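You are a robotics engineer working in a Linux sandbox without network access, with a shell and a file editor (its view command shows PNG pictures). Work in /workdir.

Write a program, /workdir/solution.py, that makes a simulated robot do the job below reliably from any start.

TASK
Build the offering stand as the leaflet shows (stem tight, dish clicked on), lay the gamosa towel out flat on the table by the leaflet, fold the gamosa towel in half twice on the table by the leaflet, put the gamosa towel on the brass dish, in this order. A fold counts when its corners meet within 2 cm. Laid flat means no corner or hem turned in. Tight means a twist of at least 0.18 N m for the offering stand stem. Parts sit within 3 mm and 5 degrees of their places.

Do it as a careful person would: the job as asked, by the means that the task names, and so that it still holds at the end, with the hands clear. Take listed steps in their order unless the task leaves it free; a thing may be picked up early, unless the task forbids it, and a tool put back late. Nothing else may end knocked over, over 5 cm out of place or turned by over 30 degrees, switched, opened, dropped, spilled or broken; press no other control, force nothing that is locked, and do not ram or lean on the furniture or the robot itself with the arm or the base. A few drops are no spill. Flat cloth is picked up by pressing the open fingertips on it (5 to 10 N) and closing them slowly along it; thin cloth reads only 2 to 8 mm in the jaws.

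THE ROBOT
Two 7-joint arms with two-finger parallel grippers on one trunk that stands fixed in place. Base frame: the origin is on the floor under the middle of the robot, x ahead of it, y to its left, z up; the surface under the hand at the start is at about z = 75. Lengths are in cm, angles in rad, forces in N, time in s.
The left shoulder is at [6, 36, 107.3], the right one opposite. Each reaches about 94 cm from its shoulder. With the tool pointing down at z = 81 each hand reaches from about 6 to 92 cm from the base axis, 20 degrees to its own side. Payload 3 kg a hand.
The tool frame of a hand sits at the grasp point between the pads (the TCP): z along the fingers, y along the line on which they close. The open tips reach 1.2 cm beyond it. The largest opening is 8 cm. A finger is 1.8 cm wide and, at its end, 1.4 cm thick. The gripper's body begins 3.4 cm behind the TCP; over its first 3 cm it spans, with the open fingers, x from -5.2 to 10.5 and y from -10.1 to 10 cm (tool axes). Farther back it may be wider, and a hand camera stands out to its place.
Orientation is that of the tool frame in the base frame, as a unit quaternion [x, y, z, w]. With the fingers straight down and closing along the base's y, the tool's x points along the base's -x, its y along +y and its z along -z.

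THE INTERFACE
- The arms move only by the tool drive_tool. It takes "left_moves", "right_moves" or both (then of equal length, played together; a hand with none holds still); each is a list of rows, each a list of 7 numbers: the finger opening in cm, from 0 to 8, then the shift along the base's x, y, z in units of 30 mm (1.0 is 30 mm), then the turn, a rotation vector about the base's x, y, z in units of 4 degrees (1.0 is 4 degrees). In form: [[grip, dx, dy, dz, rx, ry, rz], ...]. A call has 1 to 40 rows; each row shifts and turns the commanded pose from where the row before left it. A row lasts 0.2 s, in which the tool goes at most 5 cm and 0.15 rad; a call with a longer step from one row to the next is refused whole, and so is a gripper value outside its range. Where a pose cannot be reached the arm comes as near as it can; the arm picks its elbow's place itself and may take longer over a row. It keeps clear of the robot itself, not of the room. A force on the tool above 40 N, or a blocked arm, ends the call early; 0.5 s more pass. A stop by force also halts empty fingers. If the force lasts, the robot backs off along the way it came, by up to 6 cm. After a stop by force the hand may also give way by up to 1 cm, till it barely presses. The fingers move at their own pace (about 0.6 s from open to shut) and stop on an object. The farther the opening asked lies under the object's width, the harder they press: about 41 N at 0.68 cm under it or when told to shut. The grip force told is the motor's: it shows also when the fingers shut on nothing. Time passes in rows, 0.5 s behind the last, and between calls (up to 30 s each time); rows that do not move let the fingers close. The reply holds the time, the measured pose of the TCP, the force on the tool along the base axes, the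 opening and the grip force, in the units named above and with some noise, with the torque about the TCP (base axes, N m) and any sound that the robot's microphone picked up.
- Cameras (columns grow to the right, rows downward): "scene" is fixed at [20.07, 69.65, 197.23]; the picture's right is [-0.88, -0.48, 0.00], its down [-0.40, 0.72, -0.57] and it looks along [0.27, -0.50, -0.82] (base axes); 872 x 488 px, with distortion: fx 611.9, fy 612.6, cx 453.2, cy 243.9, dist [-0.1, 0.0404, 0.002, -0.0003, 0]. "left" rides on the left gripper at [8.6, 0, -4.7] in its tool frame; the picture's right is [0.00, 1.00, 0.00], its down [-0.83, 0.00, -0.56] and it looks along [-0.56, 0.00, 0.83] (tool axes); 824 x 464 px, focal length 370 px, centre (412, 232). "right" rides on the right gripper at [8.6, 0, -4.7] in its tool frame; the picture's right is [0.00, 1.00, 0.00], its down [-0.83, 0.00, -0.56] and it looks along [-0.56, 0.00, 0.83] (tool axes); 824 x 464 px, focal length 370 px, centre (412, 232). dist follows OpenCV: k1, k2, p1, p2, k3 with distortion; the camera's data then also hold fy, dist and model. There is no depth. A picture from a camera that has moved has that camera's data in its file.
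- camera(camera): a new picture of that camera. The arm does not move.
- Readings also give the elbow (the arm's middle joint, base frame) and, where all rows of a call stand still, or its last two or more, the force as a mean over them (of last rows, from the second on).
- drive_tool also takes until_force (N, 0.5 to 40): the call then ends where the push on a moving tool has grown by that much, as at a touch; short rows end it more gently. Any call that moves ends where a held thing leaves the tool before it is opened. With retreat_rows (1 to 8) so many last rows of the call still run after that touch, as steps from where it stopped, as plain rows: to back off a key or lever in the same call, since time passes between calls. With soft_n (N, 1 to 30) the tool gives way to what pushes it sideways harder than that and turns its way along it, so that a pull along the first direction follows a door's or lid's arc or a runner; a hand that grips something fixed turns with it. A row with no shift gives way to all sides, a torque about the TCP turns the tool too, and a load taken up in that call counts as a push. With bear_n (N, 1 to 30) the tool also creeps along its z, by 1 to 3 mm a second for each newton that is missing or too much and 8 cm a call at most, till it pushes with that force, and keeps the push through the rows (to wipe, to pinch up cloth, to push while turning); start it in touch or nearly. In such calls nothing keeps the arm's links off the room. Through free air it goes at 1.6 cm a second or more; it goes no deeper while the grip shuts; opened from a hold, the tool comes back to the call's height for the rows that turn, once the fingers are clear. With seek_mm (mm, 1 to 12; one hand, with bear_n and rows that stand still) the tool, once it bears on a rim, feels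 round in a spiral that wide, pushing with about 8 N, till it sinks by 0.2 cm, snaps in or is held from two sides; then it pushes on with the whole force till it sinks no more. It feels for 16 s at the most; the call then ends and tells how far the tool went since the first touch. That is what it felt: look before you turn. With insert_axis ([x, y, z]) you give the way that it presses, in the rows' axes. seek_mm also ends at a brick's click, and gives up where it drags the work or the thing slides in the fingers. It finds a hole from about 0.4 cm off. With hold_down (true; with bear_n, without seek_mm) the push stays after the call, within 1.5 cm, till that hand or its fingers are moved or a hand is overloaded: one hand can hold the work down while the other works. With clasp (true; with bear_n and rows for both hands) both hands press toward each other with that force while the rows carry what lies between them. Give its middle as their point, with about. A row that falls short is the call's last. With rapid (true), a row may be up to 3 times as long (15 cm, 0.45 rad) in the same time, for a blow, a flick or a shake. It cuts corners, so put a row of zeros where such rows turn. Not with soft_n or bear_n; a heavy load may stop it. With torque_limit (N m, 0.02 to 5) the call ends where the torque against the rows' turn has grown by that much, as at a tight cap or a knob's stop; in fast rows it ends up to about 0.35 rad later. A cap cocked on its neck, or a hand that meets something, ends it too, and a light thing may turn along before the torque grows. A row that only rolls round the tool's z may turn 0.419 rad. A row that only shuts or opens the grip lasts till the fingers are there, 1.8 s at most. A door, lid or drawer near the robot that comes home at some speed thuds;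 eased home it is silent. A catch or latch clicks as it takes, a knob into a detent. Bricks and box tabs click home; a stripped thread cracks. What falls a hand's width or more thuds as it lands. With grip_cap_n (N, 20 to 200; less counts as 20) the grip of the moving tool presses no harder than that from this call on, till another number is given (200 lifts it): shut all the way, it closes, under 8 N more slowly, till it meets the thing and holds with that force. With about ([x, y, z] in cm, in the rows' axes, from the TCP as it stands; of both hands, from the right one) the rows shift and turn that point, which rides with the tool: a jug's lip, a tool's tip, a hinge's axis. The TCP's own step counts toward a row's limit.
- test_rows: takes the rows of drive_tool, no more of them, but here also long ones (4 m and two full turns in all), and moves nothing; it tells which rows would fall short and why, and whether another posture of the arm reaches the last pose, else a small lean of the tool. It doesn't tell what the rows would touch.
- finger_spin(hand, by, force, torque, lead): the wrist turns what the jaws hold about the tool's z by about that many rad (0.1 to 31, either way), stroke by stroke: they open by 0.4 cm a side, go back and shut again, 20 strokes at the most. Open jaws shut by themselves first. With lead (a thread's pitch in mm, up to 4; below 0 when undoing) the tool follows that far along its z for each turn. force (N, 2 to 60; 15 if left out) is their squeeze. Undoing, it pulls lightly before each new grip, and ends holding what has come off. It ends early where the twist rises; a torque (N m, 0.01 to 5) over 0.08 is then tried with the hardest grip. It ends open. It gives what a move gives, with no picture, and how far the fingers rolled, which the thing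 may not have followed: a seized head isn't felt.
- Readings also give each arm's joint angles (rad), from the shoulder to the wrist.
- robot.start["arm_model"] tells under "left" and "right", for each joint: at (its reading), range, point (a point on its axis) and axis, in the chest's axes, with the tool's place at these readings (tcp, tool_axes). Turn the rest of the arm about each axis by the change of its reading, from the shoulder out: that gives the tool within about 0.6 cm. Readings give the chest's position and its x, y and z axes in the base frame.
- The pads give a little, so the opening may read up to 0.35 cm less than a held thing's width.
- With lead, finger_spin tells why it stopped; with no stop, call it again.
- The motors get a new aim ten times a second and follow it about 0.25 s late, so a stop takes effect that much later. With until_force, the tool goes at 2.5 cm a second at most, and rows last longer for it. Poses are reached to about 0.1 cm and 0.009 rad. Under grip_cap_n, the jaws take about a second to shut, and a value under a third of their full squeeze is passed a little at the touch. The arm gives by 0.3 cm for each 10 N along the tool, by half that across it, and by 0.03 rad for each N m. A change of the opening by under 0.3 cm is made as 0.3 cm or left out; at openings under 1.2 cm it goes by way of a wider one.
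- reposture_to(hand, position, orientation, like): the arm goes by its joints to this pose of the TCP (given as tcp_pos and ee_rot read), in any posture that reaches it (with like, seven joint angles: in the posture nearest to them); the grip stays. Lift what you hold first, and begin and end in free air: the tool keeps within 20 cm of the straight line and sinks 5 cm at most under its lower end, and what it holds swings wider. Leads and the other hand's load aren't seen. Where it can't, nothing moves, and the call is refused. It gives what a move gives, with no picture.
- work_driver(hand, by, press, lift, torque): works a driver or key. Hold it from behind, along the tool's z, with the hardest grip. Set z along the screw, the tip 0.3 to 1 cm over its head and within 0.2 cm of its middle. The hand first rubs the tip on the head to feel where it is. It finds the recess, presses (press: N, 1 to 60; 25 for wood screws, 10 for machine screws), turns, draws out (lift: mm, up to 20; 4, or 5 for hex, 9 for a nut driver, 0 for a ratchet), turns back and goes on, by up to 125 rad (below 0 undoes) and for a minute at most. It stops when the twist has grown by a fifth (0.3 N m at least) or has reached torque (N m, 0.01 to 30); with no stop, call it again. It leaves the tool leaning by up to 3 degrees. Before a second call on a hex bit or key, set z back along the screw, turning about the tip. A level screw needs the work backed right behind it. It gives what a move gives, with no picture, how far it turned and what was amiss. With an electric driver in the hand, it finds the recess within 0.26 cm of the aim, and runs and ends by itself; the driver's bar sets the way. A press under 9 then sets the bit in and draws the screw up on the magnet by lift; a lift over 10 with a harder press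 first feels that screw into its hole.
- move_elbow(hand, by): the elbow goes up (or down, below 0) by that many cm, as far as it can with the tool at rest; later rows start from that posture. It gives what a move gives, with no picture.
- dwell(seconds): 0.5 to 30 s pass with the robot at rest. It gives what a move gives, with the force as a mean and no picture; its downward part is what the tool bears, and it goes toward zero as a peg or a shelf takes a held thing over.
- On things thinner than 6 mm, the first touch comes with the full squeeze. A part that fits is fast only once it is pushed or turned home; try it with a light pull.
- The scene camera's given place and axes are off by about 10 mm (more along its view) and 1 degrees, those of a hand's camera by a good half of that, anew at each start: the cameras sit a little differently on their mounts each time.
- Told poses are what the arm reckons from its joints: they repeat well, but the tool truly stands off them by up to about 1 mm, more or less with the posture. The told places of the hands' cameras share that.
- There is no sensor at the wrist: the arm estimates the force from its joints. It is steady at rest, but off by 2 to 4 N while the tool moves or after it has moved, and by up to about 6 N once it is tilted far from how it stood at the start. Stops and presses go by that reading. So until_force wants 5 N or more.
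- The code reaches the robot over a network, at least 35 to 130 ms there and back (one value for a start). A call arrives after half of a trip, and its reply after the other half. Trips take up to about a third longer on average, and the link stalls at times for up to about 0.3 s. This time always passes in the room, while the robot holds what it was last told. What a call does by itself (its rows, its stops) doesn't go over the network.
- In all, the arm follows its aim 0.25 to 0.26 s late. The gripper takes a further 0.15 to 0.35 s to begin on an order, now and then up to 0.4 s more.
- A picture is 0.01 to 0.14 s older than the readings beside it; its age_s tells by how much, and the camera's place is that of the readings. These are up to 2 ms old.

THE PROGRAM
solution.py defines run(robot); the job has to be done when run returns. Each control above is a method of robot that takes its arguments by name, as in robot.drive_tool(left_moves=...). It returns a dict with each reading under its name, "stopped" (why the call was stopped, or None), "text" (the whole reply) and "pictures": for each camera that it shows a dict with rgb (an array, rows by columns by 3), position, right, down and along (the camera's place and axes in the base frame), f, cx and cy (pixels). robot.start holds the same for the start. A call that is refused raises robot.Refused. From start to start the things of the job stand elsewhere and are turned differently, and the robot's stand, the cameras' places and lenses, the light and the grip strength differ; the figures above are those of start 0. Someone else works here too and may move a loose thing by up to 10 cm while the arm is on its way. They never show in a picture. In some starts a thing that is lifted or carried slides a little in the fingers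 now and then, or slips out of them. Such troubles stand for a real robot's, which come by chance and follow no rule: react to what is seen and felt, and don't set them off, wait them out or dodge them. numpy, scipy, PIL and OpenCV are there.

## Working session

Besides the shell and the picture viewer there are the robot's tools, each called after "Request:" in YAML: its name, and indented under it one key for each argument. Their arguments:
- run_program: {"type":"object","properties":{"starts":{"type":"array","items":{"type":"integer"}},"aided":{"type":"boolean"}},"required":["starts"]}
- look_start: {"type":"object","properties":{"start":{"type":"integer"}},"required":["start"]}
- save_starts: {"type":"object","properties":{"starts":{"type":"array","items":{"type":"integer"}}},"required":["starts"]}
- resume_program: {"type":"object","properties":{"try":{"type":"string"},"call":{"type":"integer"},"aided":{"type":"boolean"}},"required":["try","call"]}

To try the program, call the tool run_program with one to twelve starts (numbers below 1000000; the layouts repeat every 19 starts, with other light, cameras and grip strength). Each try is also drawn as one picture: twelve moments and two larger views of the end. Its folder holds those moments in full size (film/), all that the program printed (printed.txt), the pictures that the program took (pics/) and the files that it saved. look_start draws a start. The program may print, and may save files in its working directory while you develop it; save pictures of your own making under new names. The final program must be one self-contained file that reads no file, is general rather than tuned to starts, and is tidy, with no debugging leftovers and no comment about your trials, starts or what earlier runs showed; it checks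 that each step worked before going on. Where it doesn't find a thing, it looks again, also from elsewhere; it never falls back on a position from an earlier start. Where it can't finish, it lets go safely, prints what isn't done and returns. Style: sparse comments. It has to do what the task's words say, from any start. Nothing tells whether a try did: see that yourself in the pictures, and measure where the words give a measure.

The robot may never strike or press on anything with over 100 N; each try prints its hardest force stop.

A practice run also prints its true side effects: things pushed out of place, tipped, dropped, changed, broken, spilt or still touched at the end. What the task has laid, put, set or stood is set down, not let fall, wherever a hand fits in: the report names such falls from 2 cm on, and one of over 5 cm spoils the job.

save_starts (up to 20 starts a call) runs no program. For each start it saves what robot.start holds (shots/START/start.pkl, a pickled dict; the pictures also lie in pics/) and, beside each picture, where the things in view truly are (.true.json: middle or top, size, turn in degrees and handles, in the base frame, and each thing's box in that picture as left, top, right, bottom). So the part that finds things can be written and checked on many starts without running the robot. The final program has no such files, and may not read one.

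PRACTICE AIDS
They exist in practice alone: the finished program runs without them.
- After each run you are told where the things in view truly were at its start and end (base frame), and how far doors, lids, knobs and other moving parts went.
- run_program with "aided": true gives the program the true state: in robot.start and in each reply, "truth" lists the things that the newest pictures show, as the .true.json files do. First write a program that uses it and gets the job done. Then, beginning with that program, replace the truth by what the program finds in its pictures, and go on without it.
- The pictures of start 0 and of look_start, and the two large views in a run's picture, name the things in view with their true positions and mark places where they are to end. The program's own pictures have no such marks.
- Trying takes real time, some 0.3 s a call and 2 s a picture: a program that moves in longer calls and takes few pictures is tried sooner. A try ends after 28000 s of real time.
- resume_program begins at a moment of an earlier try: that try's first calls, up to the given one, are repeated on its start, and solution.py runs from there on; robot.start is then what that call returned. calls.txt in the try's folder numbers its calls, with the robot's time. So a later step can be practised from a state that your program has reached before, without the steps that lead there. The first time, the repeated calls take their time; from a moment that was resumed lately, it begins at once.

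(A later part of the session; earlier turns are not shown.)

```bash
cd /workdir/runs; for n in 159:3600 160:900 161:1300 167:1300 163:1500; do echo "=== $n"; head -c ${n#*:} 124_start${n%:*}/printed.txt | sed 's/hand out of reach, approached as far as the arm can//'; echo; done; ls 124_start167 124_start167/film | head -40; sed -n 440,456p 124_start167/calls.txt | cut -c1-200
```

```text
=== 159:3600
STATE 187 {'dish': [22.27, -29.27]} real 419 cpu 11 drive_ 136/352s camera 36/41s repost 2/6s test_r 13/6s robot 316 <17.4,12.2R0.8> <17.4,12.9R0.5 8.9,17.5L0.4> p0.30 <8.8,12.9L0.9> curl8.6,13.1:1.0 <8.8,12.9L0.9 10.7,21.1R0.3> curl8.8,12.9:1.0 p0.22 
 W239 06 lay 29.8,-3.2,75.1 29.1,38.3,75.1 2.6,37.8,75.3 3.1,-3.1,75.1 1.0 75.6  <29.4,38.4L1.0 2.6,38.1R1.0 29.9,-3.2R1.0 3.2,-3.0L0.9> p0.23/0.22 
 W265 09 fold_across 29.8,4.9,75.1 29.4,5.7,75.1 2.9,5.5,75.1 3.1,4.8,75.1 0.52 76.6  PAIRS 0.7 0.9 tc3.3,5.1@90:1.0 out3.0,5.0 top3.3,5.0 chk0.8 out29.9,5.0 top29.7,5.1 chk1.2 tc-4.2,5.1@60:1.0 
 W275 09 draw_out 18.8,-8.2,75.1 18.9,-7.4,75.1 -3.6,5.9,73.1 -3.7,5.1,73.1 0.51 76.6  PAIRS 0.8 0.8 c0.26 
  !call 285 a pose was out of reach [('l', [5.9, 19.3, 77.3], 4.5)] ['left : row 4 (row 4: the arm would meet the other arm; short by 0.3 cm and 0.0 rad)']
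Starting over with the towel: a pose was out of reach.
<19.0,-8.3R0.9> p0.23 
 W308 12 drop_off 20.3,29.6,75.1 18.6,20.2,75.1 8.8,32.6,75.5 21.8,34.7,76.2 0.26 80.8  <18.8,20.1L1.0> <18.8,20.3L0.9 12.4,26.1R0.3> curl18.7,20.3:1.0 p0.00 <18.6,19.9L0.5> p0.22 
 W331 13 drop_off 13.7,10.1,75.2 14.1,25.3,75.6 10.9,24.9,75.8 15.8,6.8,75.1 0.45 78.8  PAIRS 3.2 3.9 <13.5,10.0R0.7> <13.2,10.1R0.7 13.4,15.4R0.4 14.9,18.8L0.3 20.4,13.4L0.3> curl16.4,4.7:1.0 p0.25 <> p0.18 TO <16.9,5.0L0.9> curl16.5,5.1:1.0 p0.24 TO <> <17.8,6.1L0.9 26.7,16.5R0.9> curl17.3,5.8:1.0 p0.44 TO <26.4,6.6L1.0 19.6,12.0R0.7> curl26.4,6.4:0.9 p0.31 TO <24.1,5.8L0.9 19.5,11.6R0.6> <29.2,14.1R0.9 10.1,4.5L0.7> p0.34 TO <29.0,3.6L0.6> curl29.0,3.7:1.0 p0.40 TO <21.4,8.8R0.7> Could not lay the towel flat: no second corner showed.

 W450 24 drop_off 11.0,32.1,75.1 18.6,16.4,75.5 25.4,3.1,75.1 11.5,34.6,75.1 0.29 79.2  <25.6,3.1L0.7> <25.6,3.3L0.6 20.5,11.0R0.6> curl25.9,3.8:0.9 p0.26 
 W470 26 drop_off 29.0,16.4,75.1 22.8,34.9,76.7 12.5,28.0,77.3 16.4,15.6,75.3 0.31 79.5  <16.2,15.5R0.6> <15.9,15.6R0.6> p0.22 <7.9,10.0L0.9> curl8.1,9.9:1.0 <8.1,9.9L0.9 9.1,18.4R0.3> curl8.2,10.1:1.0 p0.34 
 W518 29 lay 28.1,40.9,75.1 28.3,0.6,76.5 3.5,-1.6,75.4 1.6,39.0,75.1 0.99 76.5  <3.5,-1.8L1.0 27.9,41.0L0.9 1.7,39.4R0.9 29.7,-0.5R0.8> p0.28/0.22 
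 W544 30 fold_across 29.6,5.1,75.1 27.7,6.1,76.7 2.8,5.1,76.0 3.1,5.5,75.8 0.53 76.7  PAIRS 0.5 2.7 tc3.0,5.1@90:1.0 out2.9,5.0 top3.0,5.1 chk0.9 out29.5,5.1 top29.3,5.1 chk0.5 tc-4.0,5.1@60:1.0 
 W554 31 draw_out 19.3,-8.0,75.1 18.1,-6.2,76.6 -3.7,5.3,73.5 -3.3,5.6,73.6 0.51 76.6  PAIRS 0.5 2.6 c0.26 l0.67 A[ 1.8 -0.2] D[ 2.  -1.7] out3.0,2.3 top3.0,2.4 tc3.5,1.5@88:1.0 chk1.0 
 W583 33 packet 2.8,2.3,75.1 8.1,2.8,75.1 3.4,1.7,75.5 4.4,1.8,75.5 0.27 77.8  SPREAD 5.3/5.3 tc-4.7,7.2@61:1.0 
 W591 33 push_out -4.0,8.2,72.8 0.2,6.1,75.1 -4.1,7.3,73.8 -3.3,7.1,74.2 0.27 77.8  SPREAD 4.7/5.2 c0.38 
  !call 599 a pose was out of reach [('r', [1.5, 11.1, 84.8], 0.38)] ["right : row 7 (row 7: the arm would meet the robot's body; short by 1.5 cm and 0.052 rad)"]
Starting over with the towel: a pose was out of reach.

  !call 601 a pose was out of reach [('r', [1.5, 11.1, 84.8], 0.38)] ["right : row 1 (row 1: the arm would meet the robot's body; short by 1.8 cm and 0.122 rad)"]
<> p0.28 
 W620 35 drop_off 19.1,11.9,75.1 20.7,39.5,76.3 15.4,27.9,76.0 5.2,11.6,76.6 0.42 80.3  <4.7,11.2L0.9> <5.0,11.8L0.8 5.2,20.0R0.3> curl4.9,11.3:1.0 p0.22 
 W637 35 drop_off 21.6,28.3,75.2 10.9,12.9,75.3 15.4,7.8,75.6 15.5,28.6,77.5 0.41 78.9  <15.4,7.7R1.0 21.1,28.3R0.7 16.2
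=== 160:900
STATE 181 {'dish': [21.56, -30.26]} real 422 cpu 10 drive_ 130/356s camera 36/37s repost 2/9s test_r 13/7s robot 299 <17.4,11.8R0.8> <17.6,12.5R0.5 9.0,17.3L0.4> p0.30 <11.6,2.9R0.9> p0.29 TO <27.2,3.7R1.0 10.6,14.1L0.9> curl10.7,13.9:1.0 <10.8,14.2L0.8 12.0,22.5R0.3> curl10.6,14.0:1.0 p0.29 
 W247 08 lay 29.8,-4.4,75.1 28.5,37.1,75.4 2.1,36.3,75.5 3.2,-3.9,75.6 0.99 75.8  <2.2,36.1R1.0 29.7,-4.7R0.9 28.9,37.0L0.9 3.3,-4.4L0.8> 
  !call 252 the arm met something [('r', [5.5, -2.0, 78.5], 0.0)] []

 W258 08 smooth 29.8,-4.2,75.1 28.6,37.1,75.4 2.2,37.0,75.5 3.2,-3.9,75.6 0.99 75.6  <2.3,37.0R0.9 28.6,37.2L0.9 29.8,-4.6R0.9 3.3,-4.2L0.8> p0.23/0.26 
 W284 10 fold_across 30.1,4.8,75.1 29.2,5.7,75.1 2.7,5.3,75.1 3.5,4.6,75.8 0.52 76.6  PAIRS 1.3 1.3 tc3.6,4.4@91:1.0 out3.0,4.4 top3.6,4.5 chk0.9 out30.1,4.6 top30.0,4.7 chk1.0 tc-3.9,4.6@60:1.0 
 W294 10 draw_out 18.9,-8.8,75.1 18.6,-7.7,75.1 
=== 161:1300
STATE 194 {'dish': [22.84, -30.78]} real 348 cpu 12 drive_ 131/273s camera 36/37s repost 2/5s test_r 25/13s robot 288 <17.4,12.1R0.7> <17.6,12.8R0.5 9.1,17.4L0.4> p0.30 <11.6,14.7L0.9> curl11.9,14.2:1.0 <11.6,14.6L0.9 15.3,23.7R0.4> curl12.0,14.1:1.0 p0.00 <11.2,14.4L0.9 13.7,22.7R0.3> curl11.7,14.0:1.0 p0.29 
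 W258 06 lay 33.8,-3.4,75.1 33.0,38.2,75.5 6.5,37.5,75.3 7.0,-3.3,75.1 0.99 75.8  <32.9,38.4L0.9 6.7,37.6R0.9 7.2,-3.3L0.9 33.8,-3.6R0.9> p0.23/0.23 
 W286 08 fold_across 33.8,5.0,75.1 33.5,5.7,75.1 6.9,5.5,75.1 7.0,5.0,75.3 0.52 76.6  PAIRS 0.5 0.8 tc7.3,5.1@90:1.0 out7.0,5.0 top7.3,5.1 chk0.5 out33.6,5.0 top33.6,5.1 chk0.9 tc-3.7,5.2@32:1.0 
 W298 08 draw_out 10.4,-17.3,75.1 10.8,-16.7,75.1 -3.2,5.7,73.8 -3.8,5.3,74.1 0.52 76.6  PAIRS 0.7 0.8 c0.27 
  !call 306 a pose was out of reach [('l', [11.9, 12.9, 76.5], 4.5)] ['left : row 7 (row 7: the arm would meet the other arm; short by 0.3 cm and 0.0 rad)']
Starting over with the towel: a pose was out of reach.
<> p0.29 
 W331 10 drop_off 19.9,29.0,75.4 17.2,27.6,75.1 7.9,34.2,75.1 13.9,31.9,75.9 0.15 82.1  <> p0.44 
 W345 12 drop_off 13.9,32.9,75.8 19.2,29.9,75.4 14.2,30.2,76.0 18.7,35.9,75.1 0.18 80.7  SPREAD 7.3/7.3 <> p0.36 
 W359 14 drop_off 11.2,40.4,75.5 18.0,35.0,75.1
=== 167:1300
Could not put the stem on the rod: the stem has moved.
STATE 212 {'dish': [23.23, -30.16]} real 457 cpu 14 drive_ 148/377s camera 42/43s repost 3/8s test_r 19/6s robot 363 <17.1,11.6R0.8> <17.3,12.3R0.4 8.9,16.8L0.4> p0.30 <14.1,3.5R0.9> p0.27 TO <11.0,15.3L0.9> curl11.1,15.2:1.0 <11.1,15.4L0.8 14.5,23.3R0.3> curl11.1,15.2:1.0 p0.18 
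 W284 09 lay 33.8,-3.4,75.1 32.7,38.2,75.4 6.2,37.5,75.3 7.1,-2.7,75.1 0.98 75.8  <33.9,-3.5R1.0 7.1,-2.6L1.0 6.2,37.8R1.0 32.9,38.3L0.9> 
 W295 09 smooth 33.8,-3.1,75.1 32.7,38.0,75.4 6.2,38.2,75.5 7.3,-3.3,75.1 1.0 75.6  <32.9,38.3L1.0 7.2,-3.2L1.0 6.2,38.4R1.0 33.8,-3.3R1.0> 
  !call 306 the arm met something [('r', [10.1, 13.3, 80.9], 4.41)] ['right : row 3 (row 3: joint 1, 2 at its end (1 is at the shoulder); short by 0.7 cm and 0.0 rad)']
Starting over with the towel: the arm met something.

  !call 307 a pose was out of reach [('r', [10.1, 13.2, 81.1], 6.0)] ['right : row 1 (row 1: the arm would meet the other arm; short by 1.5 cm and 0.0 rad)']

  !call 321 a pose was out of reach [('r', [10.1, 13.2, 81.1], 6.0)] ['right : row 1 (row 1: the arm would meet the other arm; short by 3.9 cm and 0.
=== 163:1500
STATE 189 {'dish': [26.26, -29.73]} real 422 cpu 12 drive_ 138/358s camera 36/37s repost 2/6s test_r 13/6s robot 316 <> p0.00 p0.44 
 W210 04 drop_off 21.4,10.4,75.8 19.1,33.6,76.3 11.6,25.1,75.3 16.6,17.8,75.1 0.26 80.1  <21.6,10.3L0.8> <21.7,10.7L0.7> p0.31 
 W227 06 drop_off 13.9,27.9,76.5 8.2,21.4,75.1 16.8,19.9,75.2 17.9,33.1,76.4 0.37 79.6  <> p0.24 
 W243 07 drop_off 9.8,16.1,77.1 17.1,30.1,75.2 13.8,31.3,75.9 16.9,15.1,75.1 0.34 81.0  <10.2,15.9L0.7 17.0,28.9L0.6> <10.2,16.1L0.7 11.3,25.9R0.3> p0.24 
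 W258 09 drop_off 18.8,28.4,76.8 24.2,18.1,76.2 9.3,10.2,75.1 20.8,35.1,76.4 0.37 79.3  <24.6,18.0R0.9> <24.3,17.9R1.0 22.2,27.0L0.3> curl23.9,17.4:1.0 p0.22 <11.0,13.6L1.0> curl12.0,12.9:0.9 <11.2,13.3L0.9> curl12.5,12.4:1.0 p0.24 
 W309 13 lay 4.1,-6.4,75.7 2.1,34.1,76.0 28.3,36.5,75.1 28.4,-3.5,75.1 0.99 76.0  <28.4,36.7L1.0 2.1,34.6R0.9 4.4,-6.8L0.9> <2.0,34.1R0.9 3.3,25.2L0.3> curl2.4,34.6:1.0 p0.22 <3.5,-4.9L0.9 2.2,3.5R0.3> curl3.6,-4.8:1.0 p0.24 
 W346 15 lay 3.4,-6.1,75.1 2.1,34.0,76.1 28.3,36.1,75.1 27.8,-3.8,75.1 0.99 76.1  <1.9,34.4R0.9 28.2,36.4L0.9 3.6,-6.3L0.9> <1.9,34.0R1.0 3.2,25.3L0.3> curl2.1,34.4:1.0 p0.22 <3.1,-5.1L0.9 3.4,3.6R0.3> curl3.3,-5.2:1.0 p0.24 
 W381 17 lay 3.6,-5.9,75.1 2.6,34.3,76.1 28.7,36.0,75.1 27.8,-3.8,75.1 0.99 76.1  <2.5,35.0R0.9 3.8,-6.0L0.9 28.8,36.0L0.8> <2.5,34.2R1.0> curl2.5,34.5:1.0 p0.22 <> p0.15 TO <11.4,9.6L0.9> curl11.3,9.8:1.0 <11.6,9.6L0.9 11.5,18.1R0.3> curl11.5,9.7:1.0 p0.24 
 W444 21 lay 2.5,-6.4,75.3 1.3,33.7,76.0 2
124_start167:
calls.txt
film
film.png
log.pkl
pics
printed.txt
solution.py

124_start167/film:
00_0s.png
01_39s.png
02_81s.png
03_141s.png
04_209s.png
05_301s.png
06_374s.png
07_508s.png
08_685s.png
09_801s.png
10_892s.png
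11_1032s.png
440 801.0 s camera
441 801.1 s camera
442 801.3 s test_rows
443 803.3 s drive_tool
444 805.8 s reposture_to
445 814.0 s drive_tool
446 818.4 s drive_tool
447 820.0 s drive_tool
448 821.0 s drive_tool
449 828.7 s drive_tool
450 835.9 s drive_tool
451 837.1 s drive_tool
452 840.2 s drive_tool
453 845.9 s drive_tool
454 846.0 s camera
455 846.9 s reposture_to
456 847.0 s test_rows
```

View /workdir/runs/124_start167/film.png

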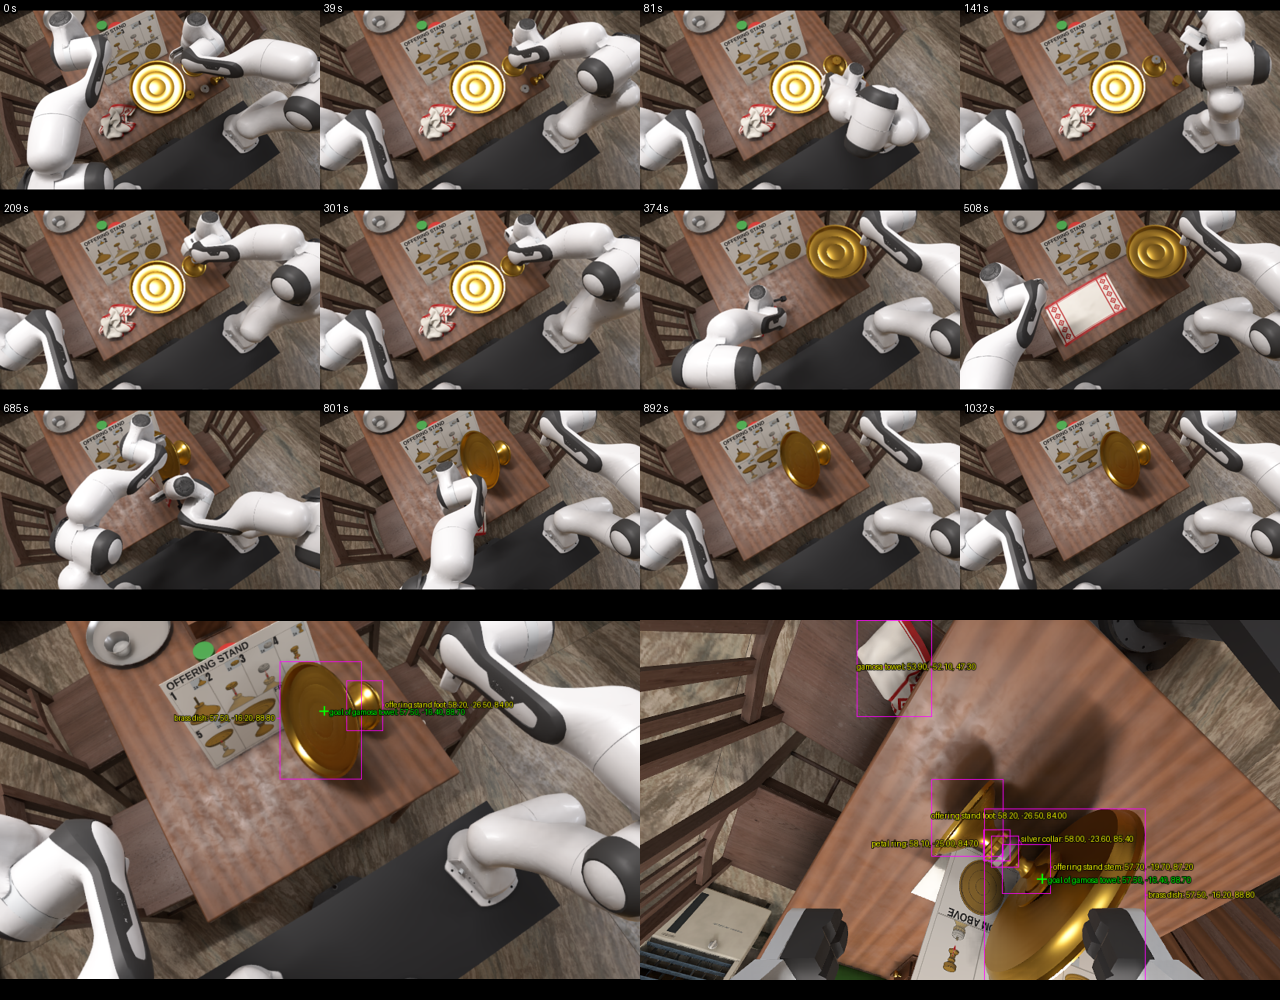

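View /workdir/runs/124_start160/film.png

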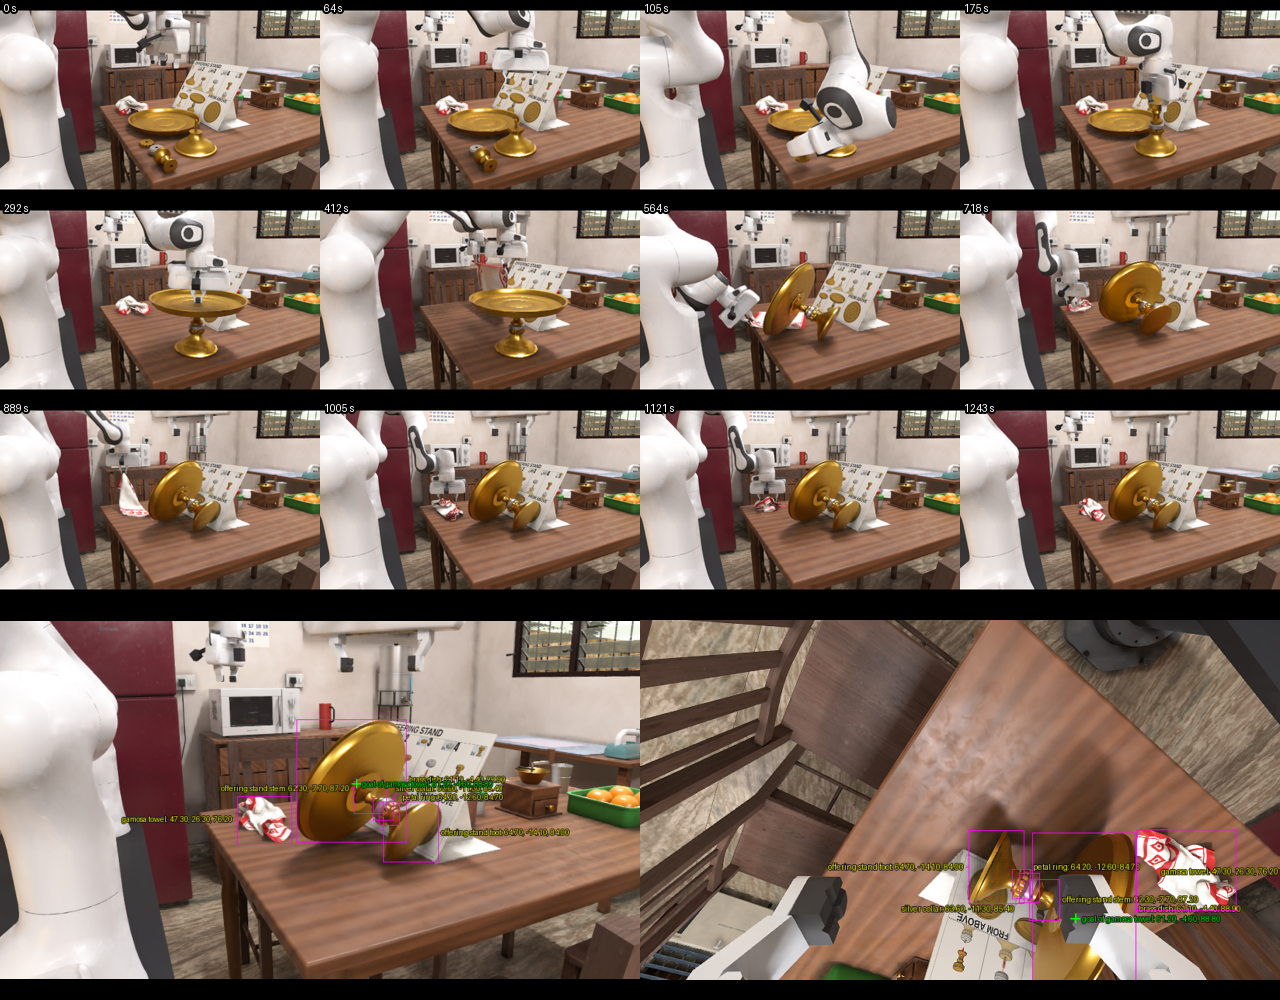

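```bash
cd /workdir/dev; cat x_lay.py | head -30; cat t_s.py; cat offl.py; python3 t_s.py 124_start153 | head -40; sed -n 246,254p ../runs/124_start160/calls.txt; cat src/d_parts.py
```

```text
CAP[0] = 31
def tw(rig, tag=''):
    rig.call('camera', camera='scene'); t = TRUTH['gamosa towel']; k = corners_true(rig)
    print('\n W%d' % CALLS[0], _tm.strftime('%M'), tag, str(k.round(1).tolist()).replace(', ', ',').replace('],[', ' ').strip('[]'), t['lies_open'], t['top_z'], end=' ')
watch(Towel, 'pinch', lambda r, t, hs: 'p' + '/'.join('%.2f' % h.gap for h in hs))
for name in ('lay', 'drop_off'):
    watch(Towel, name, lambda r, t, *a, name=name: tw(t.rig, name) is None and '')
watch(Towel, 'turn_out', lambda r, *a: 'to')
watch(Towel, 'trail', lambda r, *a: 'trail')
watch(Towel, 'let_go', lambda r, t, *a: 'x%.0f/%.0f' % (t.left.pos[0], t.right.pos[0]))
def status(t):
    sheet = Sheet(gaze(t.left, np.array([t.near + 13, 17]), 46)); corners = sheet.corners()
    print('#%d' % (len(LOG) - 1), 'FLAT' if t.flat_tips(sheet, corners) else 'no', end=' ')
    return sheet, corners
def run(robot):
    rig = Rig(robot); h = int(robot.start['pictures']['scene']['rgb'].astype(int).sum())
    try:
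        survey(rig); r = rig.right
        t = Towel(rig, np.array([23., -30])); t.TAIL = (3.5, 7.5)[h & 1]; t.SLACK = (0, 1.2)[h >> 1 & 1]; flip = h >> 2 & 1
        print('layout', rig.origin[:2].round(), 'tail', t.TAIL, 'slack', t.SLACK, 'flip first', flip)
        rig.left.park(); r.grip = 0; p = r.reaching(Pose((22, -10, 76), r.easy_yaw(np.array([22, -10]))))
        r.move(p.level(95), p.level(81)); r.touch(-6 * UP); r.move(r.pose.moved([-6, -19.5, 0]), step=1.5, bear_n=10); r.park()
        laid = 0
        for _ in range(12):
            try:
                sheet, corners = status(t)
                far = sheet.hem_corners((-1, 0))
                if laid and (laid + flip) % 2 == 0 and len(far) == 2:
                    print('FLIP', end=' ')
                    for hand, corner in zip(rig.hands, far): t.pinch_corner(hand, corner)
exec(open('offl.py').read())
for d in sys.argv[1:]:
    L=pickle.load(open(glob.glob('../runs/%s*'%d)[0]+'/log.pkl','rb'))
    nm=lambda e:(e['by'][1] if e['by'][0] in('gaze','overhead') else e['by'][0])
    i0=[i for i,e in enumerate(L) if nm(e)=='spread'][0]
    print(d,' '.join('%d:%s'%(i,{'spread':'S','pinch_corner':'p'+e['hand'][0],'second_corner':'2'}.get(nm(e),nm(e)[:6])) for i,e in enumerate(L) if i>=i0))
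import pickle,sys,time,glob,json,os
SRC='/workdir/dev/src/'
exec(''.join(open(f).read() for f in sorted(glob.glob(SRC+'[a-p]_*.py'))))
np.set_printoptions(precision=2,suppress=True,linewidth=200)
class Fake:
    start={}
def fake_rig(): return Rig(Fake())
def put(rig,h,pos,rot): rig.state={**rig.state,h+'_tcp_pos':pos,h+'_ee_rot':Rotation.from_matrix(rot).as_quat()}
def mont(ims,cols,out='/workdir/tmp/a.png'):
    H=max(i.shape[0] for i in ims); W=max(i.shape[1] for i in ims); L=[]
    for i in ims:
        b=np.zeros((H+2,W+2,3),np.uint8); b[:i.shape[0],:i.shape[1]]=i if i.ndim==3 else i[...,None]; L.append(b)
    while len(L)%cols: L.append(L[0]*0)
    cv2.imwrite(out,np.vstack([np.hstack(L[i:i+cols]) for i in range(0,len(L),cols)])[...,::-1])
def load(d):
    L=pickle.load(open(d+'/log.pkl','rb'))
    for e in L:
        v=View.__new__(View); v.__dict__.update(e['view']); v.raw=cv2.imdecode(e['png'],1); v.rebalance(e['balance']); e['view']=v
    return L
def tru(e,name,key='centre'): return np.array([t for n,t in e['truth'].items() if n.endswith(name)][0][key])
def u8(a): return np.clip(a,0,255).astype(np.uint8)
def draw(s,views,z=75.1,corners=None,extra=()):
    c,ok=views[0].sample(at(s.points,z)); a=u8(c*(.5+.5*ok[...,None])).copy()
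    cs,_=cv2.findContours(s.mask.astype(np.uint8),cv2.RETR_LIST,cv2.CHAIN_APPROX_NONE); cv2.drawContours(a,cs,-1,(0,200,0),1)
    P=lambda p: tuple(int(round(x)) for x in ((p[:2]-s.points[0,0])/s.STEP)[::-1])
    for k in (s.corners(.2) if corners is None else corners):
        cv2.line(a,P(k.tip),P(k.tip+4*k.hem),(0,0,255),1); cv2.line(a,P(k.tip),P(k.tip+3*k.end),(0,255,255),1)
        cv2.putText(a,'%.2f%s'%(k.score,'?RL'[k.side]),P(k.tip-2*k.inward),0,.45,(255,255,0),1)
    for p in extra: cv2.circle(a,P(p),2,(255,0,255),-1)
    return a
def oldview(f):
    j=json.load(open(f.replace('.png','.json'))); j['rgb']=cv2.imread(f)[...,::-1]; rig=fake_rig(); rig.adopt_frame(np.array([42.5,0]),0)
    rig.left.balance=np.array([1,1,1.06]); return View(j,rig.left)
124_start153 36:S 37:pl 38:2 39:2 40:pr 41:pr 42:S 43:pl 44:pr 45:pr 46:S 47:pl 48:pr 49:S 50:pl 51:2 52:2 53:2 54:pr 55:pr 56:S 57:S 58:fold_a 59:folded 60:folded 61:fold_a 62:folded 63:S 64:S 65:S 66:pl 67:S 68:S 69:pl 70:S 71:S 72:pl 73:S 74:S 75:pl 76:S 77:S 78:S 79:S 80:pl 81:pr 82:S
246 440.0 s reposture_to
247 440.1 s camera
248 441.9 s drive_tool
249 442.0 s camera
250 446.5 s drive_tool
251 448.5 s drive_tool
252 449.1 s drive_tool
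253 450.1 s drive_tool
254 452.7 s drive_tool


def brass(colours):
    green, blue, _ = chroma(colours)
    return np.maximum(ramp(green - blue, 0.1, 0.3), ramp(colours[..., :2].min(-1), 240, 252))


def silver(colours):
    green, blue, _ = chroma(colours)
    return ramp(green, -0.2, -0.02) * ramp(green - blue, 0.25, 0.1)


class Part:
    """A part of the stand: its circles as (radius, height), and where it was seen last."""

    def __init__(self, name, stuff, rims, bulk):
        self.name, self.stuff, self.rims, self.bulk = name, stuff, rims, bulk
        self.radius, self.level = rims[0]
        self.place = self.axis = None

    def outlines(self):
        yield None, self.radius * around(48), self.level


class Stem(Part):
    PROFILE = np.array([(-3.7, 0), (-3.55, 1.3), (-3.2, 2.15), (-2.7, 2.15), (-1.8, 1.15), (-0.6, 1.15), (0.2, 1.5),
                        (0.9, 1.2), (1.3, 1.4), (1.95, 2.7), (3.4, 2.7), (3.55, 0)])

    def outlines(self):
        """Standing, or lying with its head toward some side."""
        yield from super().outlines()
        outline = np.vstack([self.PROFILE, self.PROFILE[::-1] * [1, -1]])
        for axis in around(120):
            yield axis, outline @ [axis, left_of(axis)], 2.4


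def mosaic(views, stuff, points, z):
    """How much of a stuff the views show at the points, steep sight lines counting most, and where any of them sees."""
    total, weights = 0.0, 1e-9
    for view in views:
        colours, clear = view.sample(at(points, z))
        weight = clear * (1 + ((points - view.eye[:2]) ** 2).sum(-1) / (view.eye[2] - z) ** 2) ** -6.0
        total, weights = total + weight * stuff(colours), weights + weight
    return (total / weights).astype(np.float32), (weights > 1e-5).astype(np.float32)


def spot_part(views, part, others, low, high, step):
    """The best match of the part's outline in a box of the table: score, place and, if it lies, the way to its head."""
    margin = part.radius + 2.5
    points = grid(np.subtract(low, margin), np.add(high, margin), step)
    allowed = np.all((points >= low) & (points <= high), -1)
    for other in others:
        allowed &= np.linalg.norm(points - other.place, axis=-1) > other.bulk + part.bulk - 0.8
    maps, best, half = {}, (-1.0, None, None), round(margin / step)
    for axis, outline, level in part.outlines():
        if level not in maps:
            maps[level] = mosaic(views, part.stuff, points, TABLE + level)
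        amount, seen = maps[level]
        inside = np.zeros((2 * half + 1,) * 2, np.uint8)
        cv2.fillPoly(inside, [np.round((outline[:, ::-1] / step + half) * 16).astype(np.int32)], 1, shift=4)
        band = cv2.getStructuringElement(cv2.MORPH_ELLIPSE, (2 * round((0.8 + part.radius / 16) / step) + 1,) * 2)
        score = np.where(allowed, 0.0, -9.0)
        for sign, area in ((1, inside - cv2.erode(inside, band)), (-1, cv2.dilate(inside, band) - inside)):
            kernel = area / np.float32(area.sum())
            cover = cv2.filter2D(seen, -1, kernel, borderType=cv2.BORDER_CONSTANT)
            score += sign * cv2.filter2D(amount, -1, kernel, borderType=cv2.BORDER_CONSTANT) / np.maximum(cover, 0.1) - 9 * (cover < 0.6)
        index = np.unravel_index(score.argmax(), score.shape)
        if score[index] > best[0]:
            best = float(score[index]), points[index], axis
    return best


def rim_strength(view, rims, bases, axes=np.eye(3), floor=FINGER_ROW, blur=0.8):
    """For each base point: the mean contrast across circles about it, as far as they are in sight."""
    total, count = 0.0, 0.0
    for radius, height in rims:
        pixels = view.pixels(bases[:, None] + at(radius * around(96), height) @ axes.T)
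        across = (np.roll(pixels, 1, 1) - np.roll(pixels, -1, 1))[..., ::-1] * [1, -1]
        across *= blur / (np.linalg.norm(across, axis=-1, keepdims=True) + 1e-6)
        step = np.log((view.colours(pixels + across) + 8) / (view.colours(pixels - across) + 8))
        clear = view.clear(pixels, floor)
        total, count = total + (np.tanh(np.linalg.norm(step, axis=-1) / 0.3) * clear).sum(1), count + clear.sum(1)
    return total / np.maximum(count, 22 * len(rims))


def fit_rims(view, rims, base, reach, axes=np.eye(3), floor=FINGER_ROW):
    """Shifts a base point in its plane till the circles about it lie on edges."""
    for span, step, blur in ((reach, reach / 12, 1.5), (reach / 8, reach / 48, 0.8)):
        bases = base + at(grid((-span, -span), (span, span), step), 0).reshape(-1, 3) @ axes.T
        strength = rim_strength(view, rims, bases, axes, floor, blur)
        base = bases[strength.argmax()]
    return base, float(strength.max())


def fit_held_dish(view, rims, pivot, base, axes):
    """The base point and axes of a dish that has swung a little about the fingers and may have slid in them."""
    def placed(change):
        spin = turned(axes @ change[:3] / 15)
        return pivot + spin @ (base - pivot) + axes @ [change[3], 0, change[4]], spin @ axes

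    def cost(change, blur, rims):
        point, frame = placed(change)
        return 0.02 * change[3:] @ change[3:] - rim_strength(view, rims, point[None], frame, 464, blur)[0]

    def refined(change):
        for blur, size, circles in ((3, 0.2, rims[-2:]), (3, 0.15, rims), (1.5, 0.1, rims), (1, 0.05, rims)):
            fit = minimize(cost, change, (blur, circles), 'Nelder-Mead',
                           options={'initial_simplex': change + np.eye(6, 5) * size, 'xatol': 0.01, 'fatol': 3e-4})
            change = fit.x
        return fit

    guesses = grid((-0.4, -2.6, -2, 0, 0), (0.4, 0.6, 2, 0, 0), 0.2).reshape(-1, 5) * [3, 1, 1, 1, 1]
    guesses = sorted(guesses, key=lambda change: cost(change, 3, rims[-2:]))
    fit = min(map(refined, guesses[:6]), key=lambda fit: fit.fun)
    return *placed(fit.x), -fit.fun
```

```bash
cd /workdir/dev; cat src/e_stand.py
```

```text
def persist(what, step, recover, tries=4):
    trouble = None
    for _ in range(tries):
        try:
            if trouble:
                recover()
            return step()
        except Trouble as error:
            trouble = error
            print(f'Could not {what}: {trouble}.')
    with suppress(Trouble):
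        recover()
    raise Stuck(what)


def hand_points(pose, grip):
    """Points on the outside of the fingers, the gripper and its camera."""
    fingers = [(x, grip / 2 + y, z) for x in (-0.9, 0.9) for y, z in ((0, 1.2), (1.4, 1.2), (1.6, -1), (2.6, -3))]
    body = [(x, y, z) for x in (-3.2, 3.2) for y in (0, 5, 10) for z in (-3.4, -9)] + [(-5.2, 0, -5), (7, 2, -3.4), (10.5, 3, -3.4)]
    half = np.array(fingers + body)
    return pose.pos + np.vstack([half, half * [1, -1, 1]]) @ pose.rot.T


class Stand:
    """Builds the stand with the right hand: foot, petal ring, silver collar, stem, dish."""
    SEAT, ROD_TOP, STEM_TOP, DISH_BASE = 81.4, 85.7, 91.2, 90.05
    HANG = rad(40)

    def __init__(self, rig):
        self.rig, self.hand = rig, rig.right
        self.dish = Part('dish', brass, [(16.26, 3.5), (15.41, 3.32), (14.53, 1.5), (9.9, 1.38), (4.92, 1.41)], 13.5)
        self.foot = Part('foot', brass, [(7.48, 0.65), (6.75, 1.2)], 7.5)
        self.collar = Part('silver collar', silver, [(2.7, 1.3), (0.52, 2.0)], 2.7)
        self.stem = Stem('stem', brass, [(2.7, 6.5)], 2.7)
        self.ring = Part('petal ring', brass, [(2.7, 0.9), (0.52, 1.2)], 2.7)
        self.loose = [self.dish, self.foot, self.collar, self.stem, self.ring]
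        self.held = None
        self.swings = itertools.cycle([(0, -0.4, 0.4, -0.9, -1.5), (-0.9, -1.5), (0.4, 0.9)])

    def build(self, views):
        self.rig.left.park()
        self.spot_all(views)
        for what, step in (('put the petal ring on the rod', lambda: self.thread(self.ring, 0.0)),
                           ('put the silver collar on the rod', lambda: self.thread(self.collar, 1.2)),
                           ('put the stem on the rod', self.place_stem),
                           ('screw the stem tight', self.tighten),
                           ('click the dish on', self.mount_dish)):
            persist(what, step, self.recover, 5)

    def others(self, part):
        return [other for other in self.loose if other is not part and other.place is not None]

    def spot_all(self, views):
        for index, part in enumerate(self.loose):
            known = [other for other in self.loose[:index] if other.place is not None]
            score, place, axis = spot_part(views, part, known, (0, -HALF_WIDTH), (LEAFLET + 8, HALF_WIDTH), 0.25)
            part.place, part.axis = (place, axis) if score > 0.3 else (None, None)

    def sweep(self):
        self.spot_all([overhead(self.hand, np.array(place), 38) for place in ((26, -30), (8, -30), (12, -10), (22, 4))])

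    def find(self, part, yaw=None):
        """Looks at a part from straight above, following it if it is no longer where it was."""
        for _ in range(5):
            if part.place is None:
                self.sweep()
                if part.place is None:
                    break
            view = overhead(self.hand, part.place, max(26, 22 + 1.2 * part.radius), yaw)
            for reach in (2, 13):
                score, place, axis = spot_part([view], part, self.others(part), part.place - reach, part.place + reach,
                                               0.12 if part.radius < 4 else 0.25)
                if score > (0.75 if part is self.stem else 0.4):
                    break
            if axis is None and place is not None:
                base, strength = fit_rims(view, part.rims, at(place, TABLE), 0.7)
                place, score = base[:2], score * (strength > 0.55)
            part.place, part.axis = (place, axis) if score > 0.35 else (None, None)
            if part.place is not None and norm(place - view.eye[:2]) < 2.5:
                return
        raise Trouble(f'the {part.name} was not found')

    def clearance(self, pose, grip, target=None):
        """How far the hand stays from the leaflet and from all parts but the target."""
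        points = hand_points(pose, grip)
        shapes = {self.foot: ((7.5, 1.3), (5.5, 3.2), (4, 4.8), (2.7, 16.5)), self.dish: ((16.3, 3.5),), self.stem: ((3.9, 6.6),)}
        gaps = [np.maximum(LEAFLET + 0.3 * (points[:, 2] - TABLE) - points[:, 0], abs(points[:, 1]) - 22)]
        for part in self.others(target):
            distance = np.linalg.norm(points[:, :2] - part.place, axis=1)
            gaps += [np.maximum(distance - radius, points[:, 2] - TABLE - top) for radius, top in shapes.get(part, ((2.7, 2),))]
        return np.min(gaps)

    def top_grasp(self, part, z, grip):
        easy = self.hand.easy_yaw(part.place)
        poses = [Pose(at(part.place, z), easy + rad(turn)) for turn in range(-120, 121, 6)]
        return max(poses, key=lambda pose: min(self.clearance(pose, grip, part), 2.5) - 0.3 * abs(pose.yaw - easy))

    def close_on(self, grasp, part, low, high):
        hand = self.hand
        hand.move(grasp.moved(-3 * grasp.rot[:, 2]), step=2.5)
        if hand.touch(grasp.pos - hand.pos, force=8, step=0.5):
            raise Trouble(f'a finger came down on something at the {part.name}')
        hand.settle(grasp)
        hand.open(0)
        if not low < hand.gap < high:
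            hand.open(7.5 if high > 3 else 3)
            raise Trouble(f'the {part.name} was not between the fingers')
        self.held = part

    def release(self, grip, fitted=False):
        if fitted:
            self.loose.remove(self.held)
        self.held = None
        self.hand.open(grip)

    def pick_upright(self, part, z):
        hand = self.hand
        hand.grip = 7.2
        grasp = self.top_grasp(part, z, hand.grip)
        hand.move(*hand.way_to(grasp.level(z + 6.5), 93))
        base, strength = fit_rims(hand.look(), part.rims, at(part.place, TABLE), 1.2)
        if strength < 0.4 or norm(base[:2] - part.place) > 0.6:
            raise Trouble(f'the {part.name} has moved')
        self.close_on(grasp, part, 4.8, 5.7)
        return hand.pos[2] - TABLE

    def holding(self, part):
        if self.hand.gap < 0.2 or (part.radius < 4 and self.hand.gap < 4.6):
            raise Trouble(f'the {part.name} is no longer in the fingers')

    def follow_foot(self, view, least=0.4):
        base, strength = fit_rims(view, self.foot.rims, at(self.foot.place, TABLE), 1.0)
        if strength > least:
            self.foot.place = base[:2]
        return strength > least

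    def over_rod(self, part, hold, z):
        """Carries a part, held that far above its base, till its hole is over the rod."""
        hand = self.hand
        for _ in range(3):
            yaw = wrap(hand.pose.yaw, hand.easy_yaw(self.foot.place))
            hand.move(*hand.way_to(Pose(at(self.foot.place, z), yaw), z), step=2.5)
            self.holding(part)
            view, before = hand.look(), self.foot.place
            if self.follow_foot(view) and norm(self.foot.place - before) < 0.8:
                base, strength = fit_rims(view, part.rims[-1:], hand.pos - hold * UP, 0.8, floor=464)
                offset = base - hand.pos if strength > 0.3 else np.zeros(3)
                return hand.settle(Pose(at(self.foot.place - offset[:2], z), yaw))
            self.find(self.foot)
        raise Trouble('the foot was not where it was seen')

    def lower_onto_rod(self, seat, slack, step):
        hand = self.hand
        for seek in (5, 10, None):
            hand.touch(UP * (seat - 1.5 - hand.pos[2]), force=6, step=step)
            if hand.pos[2] < seat - 1:
                break
            if hand.pos[2] < seat + slack:
                return
            if seek:
                with suppress(Bump):
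                    hand.stay(5, bear_n=8, seek_mm=seek)
                hand.move(hand.pose.moved(0.1 * UP))
        raise Trouble('it did not go onto the rod')

    def thread(self, part, below):
        hand = self.hand
        self.find(self.foot)
        self.find(part)
        hold = self.pick_upright(part, TABLE + 1.5)
        away = unit(part.place - self.dish.place) * np.clip(20.5 - norm(part.place - self.dish.place), 0, 2.5)
        hand.move(hand.pose.moved(at(away, 0.8)), step=1)
        self.over_rod(part, hold, self.ROD_TOP + hold + 0.9)
        self.lower_onto_rod(self.SEAT + below + hold, 0.8, 0.4)
        self.holding(part)
        self.release(7, fitted=True)
        hand.move(hand.pose.level(94))

    def free_spot(self, part, poses_at):
        """The pose at which a held part is set down: clear of the edges and of the other parts, and not far off."""
        options = []
        for spot in grid((6, -36), (32, 0), 2).reshape(-1, 2):
            room = min(norm(spot - other.place) - other.radius - part.radius for other in self.others(part))
            options += [(min(room, 3) + min(self.clearance(pose, 7, part), 2) - 0.04 * norm(spot - part.place)
                         - 0.3 * max(abs(self.hand.stretch(pose) - 50) - 14, 0), spot, pose)
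                        for pose in poses_at(spot) if room > 0]
        return sorted(options, key=lambda option: -option[0])

    def set_down(self, pose):
        hand = self.hand
        hand.move(*hand.way_to(pose.moved(1.5 * UP), hand.pos[2]), step=2.5, turn=0.1)
        hand.touch(-3.5 * UP)
        self.release(7.2)
        hand.move(hand.pose.moved(-5 * hand.rot[:, 2]), step=2)

    def raise_stem(self):
        """Takes the lying stem by its head, tips it upright and stands it on the table."""
        hand, stem = self.hand, self.stem
        head = at(stem.place + 2.65 * stem.axis, TABLE + 2.7)
        hand.grip, swings = 7.6, next(self.swings)
        for yaw, lean in ((angle_of(-stem.axis), rad(22)), (angle_of(stem.axis), rad(43))):
            grasp = Pose(head, wrap(yaw, hand.easy_yaw(head)), -stem.axis * lean)
            way = hand.way_to(grasp.moved(-8 * grasp.rot[:, 2]), 95)
            for _, spot, upright in self.free_spot(stem, lambda spot: [
                    Pose(at(spot, TABLE + 5.85), grasp.yaw + turn, heading(angle_of(stem.axis) + turn) * (rad(83.5) - lean))
                    for turn in swings])[:48:4]:
                carry = grasp.moved(3 * UP), grasp.to(upright.pos + 2.5 * UP), upright.moved(2.5 * UP)
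                if hand.can(*way, grasp, *carry, upright, upright.moved(-6 * upright.rot[:, 2])):
                    hand.move(*way)
                    self.close_on(grasp, stem, 5.0, 5.7)
                    try:
                        hand.move(*carry, step=2, turn=0.1)
                    except Bump:
                        hand.move(hand.pose.moved(3 * UP), grasp.to(hand.pos + 3 * UP), step=2, turn=0.1)
                        self.set_down(grasp)
                        raise
                    self.holding(stem)
                    self.set_down(upright)
                    stem.place, stem.axis = spot, None
                    return hand.straighten(spot)
        raise Trouble('the stem is out of reach')

    def place_stem(self):
        hand, stem = self.hand, self.stem
        self.find(stem)
        if stem.axis is not None:
            self.raise_stem()
            self.find(stem)
            if stem.axis is not None:
                raise Trouble('the stem fell over')
        hold = self.pick_upright(stem, TABLE + 6.0)
        self.over_rod(stem, hold, self.ROD_TOP + hold + 0.8)
        self.lower_onto_rod(self.ROD_TOP - 0.5 + hold, 0.28, 0.2)
        self.holding(stem)
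        self.release(6.6, fitted=True)

    def tighten(self):
        """Turns the stem stroke by stroke, bearing down so that the foot stays, till two strokes in a row meet the twist."""
        hand, turned_by, firm = self.hand, 0.0, 0
        if hand.pos[2] > 93:
            self.find(self.foot)
        for _ in range(14):
            hand.grip = 6.8
            z = self.STEM_TOP - 0.5 + 0.5 * ramp(turned_by, 26, 0)
            start = Pose(at(self.foot.place, z), hand.easy_yaw(self.foot.place) + rad(125))
            if firm:
                start.yaw = min(start.yaw, hand.pose.yaw + 0.8)
            hand.move(*hand.way_to(start, z + 2.5)[:2], turn=0.14)
            if not self.follow_foot(hand.look()):
                raise Trouble('the foot has moved')
            hand.touch(at(self.foot.place, z) - hand.pos, force=8, step=0.5)
            hand.settle(start.to(at(self.foot.place, z)))
            hand.open(0)
            self.holding(self.stem)
            pose = hand.pose
            try:
                reply = hand.move(Pose(pose.pos, pose.yaw - (0.8 if firm else 4.7)), turn=0.1 if firm else 0.3, bear_n=18, torque_limit=0.35)
                firm = firm + 1 if reply['stopped'] else 0
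            except Bump:
                firm = 1
            turned_by += pose.yaw - hand.pose.yaw
            hand.open(6.8)
            if firm == 2:
                break
        hand.move(hand.pose.level(self.STEM_TOP + 4))
        hand.grip = 2.0
        hand.move(hand.pose.level(self.STEM_TOP + 2.5))
        hand.touch(-2.5 * UP, step=0.2)
        top = hand.pos[2] - TIP
        hand.move(hand.pose.level(100))
        if firm < 2 or abs(top - self.STEM_TOP) > 0.35:
            raise Trouble('the stem is not down on the collar')

    def rim_grasp(self, base, side, tilt=0.0):
        """The fingers astride the slanting wall of a dish whose other side hangs down by tilt."""
        out = heading(side)
        return Pose(base + turned(at(-tilt * left_of(out), 0)) @ at(15.4 * out, 2.95), side - math.pi / 2, out * (tilt - rad(23)))

    def carry_height(self, side):
        return self.STEM_TOP + 7 + 10 * max(heading(side) @ unit(self.dish.place - self.foot.place), 0)

    def tipping_way(self, side):
        """Tips the dish up over its far edge and lifts it: held level, it would pry the fingers open."""
        way = []
        for part in np.linspace(0, 1, 5):
            tilt = part * self.HANG
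            shift = heading(side) * (14.5 * (math.cos(tilt) - 1) + 2.5 * part) - [1.5 * (part > 0), 0]
            way.append(self.rim_grasp(at(self.dish.place + shift, TABLE + 14.5 * math.sin(tilt)), side, tilt))
        return way + [self.rim_grasp(at(self.dish.place + shift - [2, 0], self.carry_height(side)), side, self.HANG)]

    def levelling_way(self, place, side):
        """Brings the hanging dish down over the stem, level by the time that the stem takes its weight."""
        return [self.rim_grasp(at(place, self.STEM_TOP + height), side, part * self.HANG) for part, height in
                ((1, self.carry_height(side) - self.STEM_TOP), (1, 4), (0.75, 3), (0.5, 2.2), (0.25, 1.4), (0, 0.6), (0, -1.3))]

    def place_dish(self):
        hand, dish, foot = self.hand, self.dish, self.foot
        self.find(foot)
        self.find(dish)
        hand.grip = 3.0
        plans = []
        for first, last in itertools.product(np.radians(np.arange(135, 230, 15)), np.radians(np.arange(120, 250, 15))):
            up, down = self.tipping_way(first), self.levelling_way(foot.place, last)
            cost = (sum(max(abs(hand.stretch(pose) - 52) - 14, 0) for pose in (up[0], up[-1], down[0], down[-1]))
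                    + 3 * abs(first - math.pi) + 2 * abs(last - first) + 10 * max(2 - self.clearance(up[0], 3, dish), 0))
            plans.append((cost, last, up, down))
        for _, side, up, down in sorted(plans, key=lambda plan: plan[0])[:12]:
            way = hand.way_to(up[0].moved(-8 * up[0].rot[:, 2]), 98)
            if hand.can(*way, *up, *down):
                break
        else:
            raise Trouble('the dish is out of reach')
        hand.move(*way)
        base, strength = fit_rims(hand.look(), dish.rims, at(dish.place, TABLE), 1.2)
        if strength < 0.4 or norm(base[:2] - dish.place) > 0.6:
            raise Trouble('the dish has moved')
        self.close_on(up[0], dish, 0.3, 0.9)
        hand.move(*up[1:-1], step=1.5, turn=0.07)
        self.dish_swing()
        hand.move(up[-1], down[0], step=2, turn=0.07)
        down = self.levelling_way(foot.place - self.dish_swing(), side)
        hand.move(*down[1:-1], step=1.5, turn=0.1)
        hand.move(down[-1], step=0.4, until_force=16)
        self.release(3, fitted=True)
        hand.move(hand.pose.moved(-8 * hand.rot[:, 2]), step=2)

    def dish_swing(self):
        """How far the middle of the held dish has swung aside."""
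        self.holding(self.dish)
        pivot, axes = self.hand.pos, self.hand.rot @ turned([rad(-23), 0, 0]) @ [[0, 1, 0], [1, 0, 0], [0, 0, -1]]
        base, _, strength = fit_held_dish(self.hand.look(), self.dish.rims, pivot, pivot - axes @ [15.4, 0, 2.95], axes)
        if strength < 0.3 or self.hand.gap > 1.0:
            raise Trouble('the dish hangs askew in the fingers')
        return (base - pivot) @ axes[:, 1] * axes[:2, 1] * (strength > 0.42)

    def see_dish(self):
        """Whether the dish is seen level on its stem."""
        view = overhead(self.hand, self.foot.place, 46)
        base, strength = fit_rims(view, self.dish.rims, at(self.foot.place, self.DISH_BASE), 1.5)
        if strength > 0.6:
            self.dish.place = self.foot.place = base[:2]
        return strength > 0.6

    def mount_dish(self):
        """Sets the dish on the stem and presses its middle till it clicks."""
        hand, seated = self.hand, self.DISH_BASE + 1.5 + TIP + 0.2
        if self.dish in self.loose:
            self.place_dish()
        self.see_dish()
        hand.grip = 0
        hand.move(*hand.way_to(Pose(at(self.foot.place, seated + 2.5), hand.easy_yaw(self.foot.place)), 102))
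        if not hand.touch(-3.3 * UP, force=6, step=0.2) or hand.pos[2] < seated - 0.4:
            self.loose.append(self.dish)
            raise Trouble('the dish is not on the stem')
        clicked = hand.pos[2] > seated + 0.3 and 'heard' in hand.stay(5, bear_n=12, seek_mm=8)
        clicked = 'heard' in hand.stay(10, bear_n=29) or clicked
        if not clicked:
            hand.move(hand.pose.moved(0.5 * UP))
            clicked = 'heard' in hand.move(hand.pose.moved(-2.5 * UP), step=0.1, until_force=34)
        hand.move(hand.pose.level(102), step=2)
        hand.open(8)
        if not self.see_dish():
            raise Trouble('the dish does not sit level on the stem')
        if not clicked:
            raise Trouble('no click was heard')

    def recover(self):
        """Sets down what the hand still holds, and looks at the parts anew."""
        hand = self.hand
        part, pose = self.held if hand.gap > 0.25 else None, hand.pose
        if part is self.dish:
            self.return_dish()
        elif part:
            hand.move(pose.level(max(pose.pos[2], 93.5 if part is self.stem else 88.5)), step=2)
            self.set_down(self.free_spot(part, lambda spot: [pose.to(at(spot, TABLE + (6 if part is self.stem else 1.5)))])[0][2])
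        self.release(7 if hand.gap > 3.5 else 3)
        hand.rise(102)
        hand.grip = 8
        hand.straighten(np.array([18.0, -24.0]))
        if self.dish in self.loose:
            self.sweep()

    def return_dish(self):
        hand = self.hand
        side = hand.pose.yaw + math.pi / 2
        way = self.tipping_way(side)
        if norm(hand.pos[:2] - way[-1].pos[:2]) > 8 and hand.pos[2] > self.STEM_TOP:
            way = self.tipping_way(np.clip(side, rad(135), rad(210)))
            hand.move(way[-1].to(at(hand.pos, way[-1].pos[2])), way[-1], step=2, turn=0.07)
        hand.move(*[pose for pose in way[:0:-1] if pose.pos[2] < hand.pos[2] + 1], way[0].moved([-1.5, 0, 0.2]), step=1.5, turn=0.07)
        self.release(3)
        hand.move(hand.pose.moved(-6 * hand.rot[:, 2]), step=2)
```

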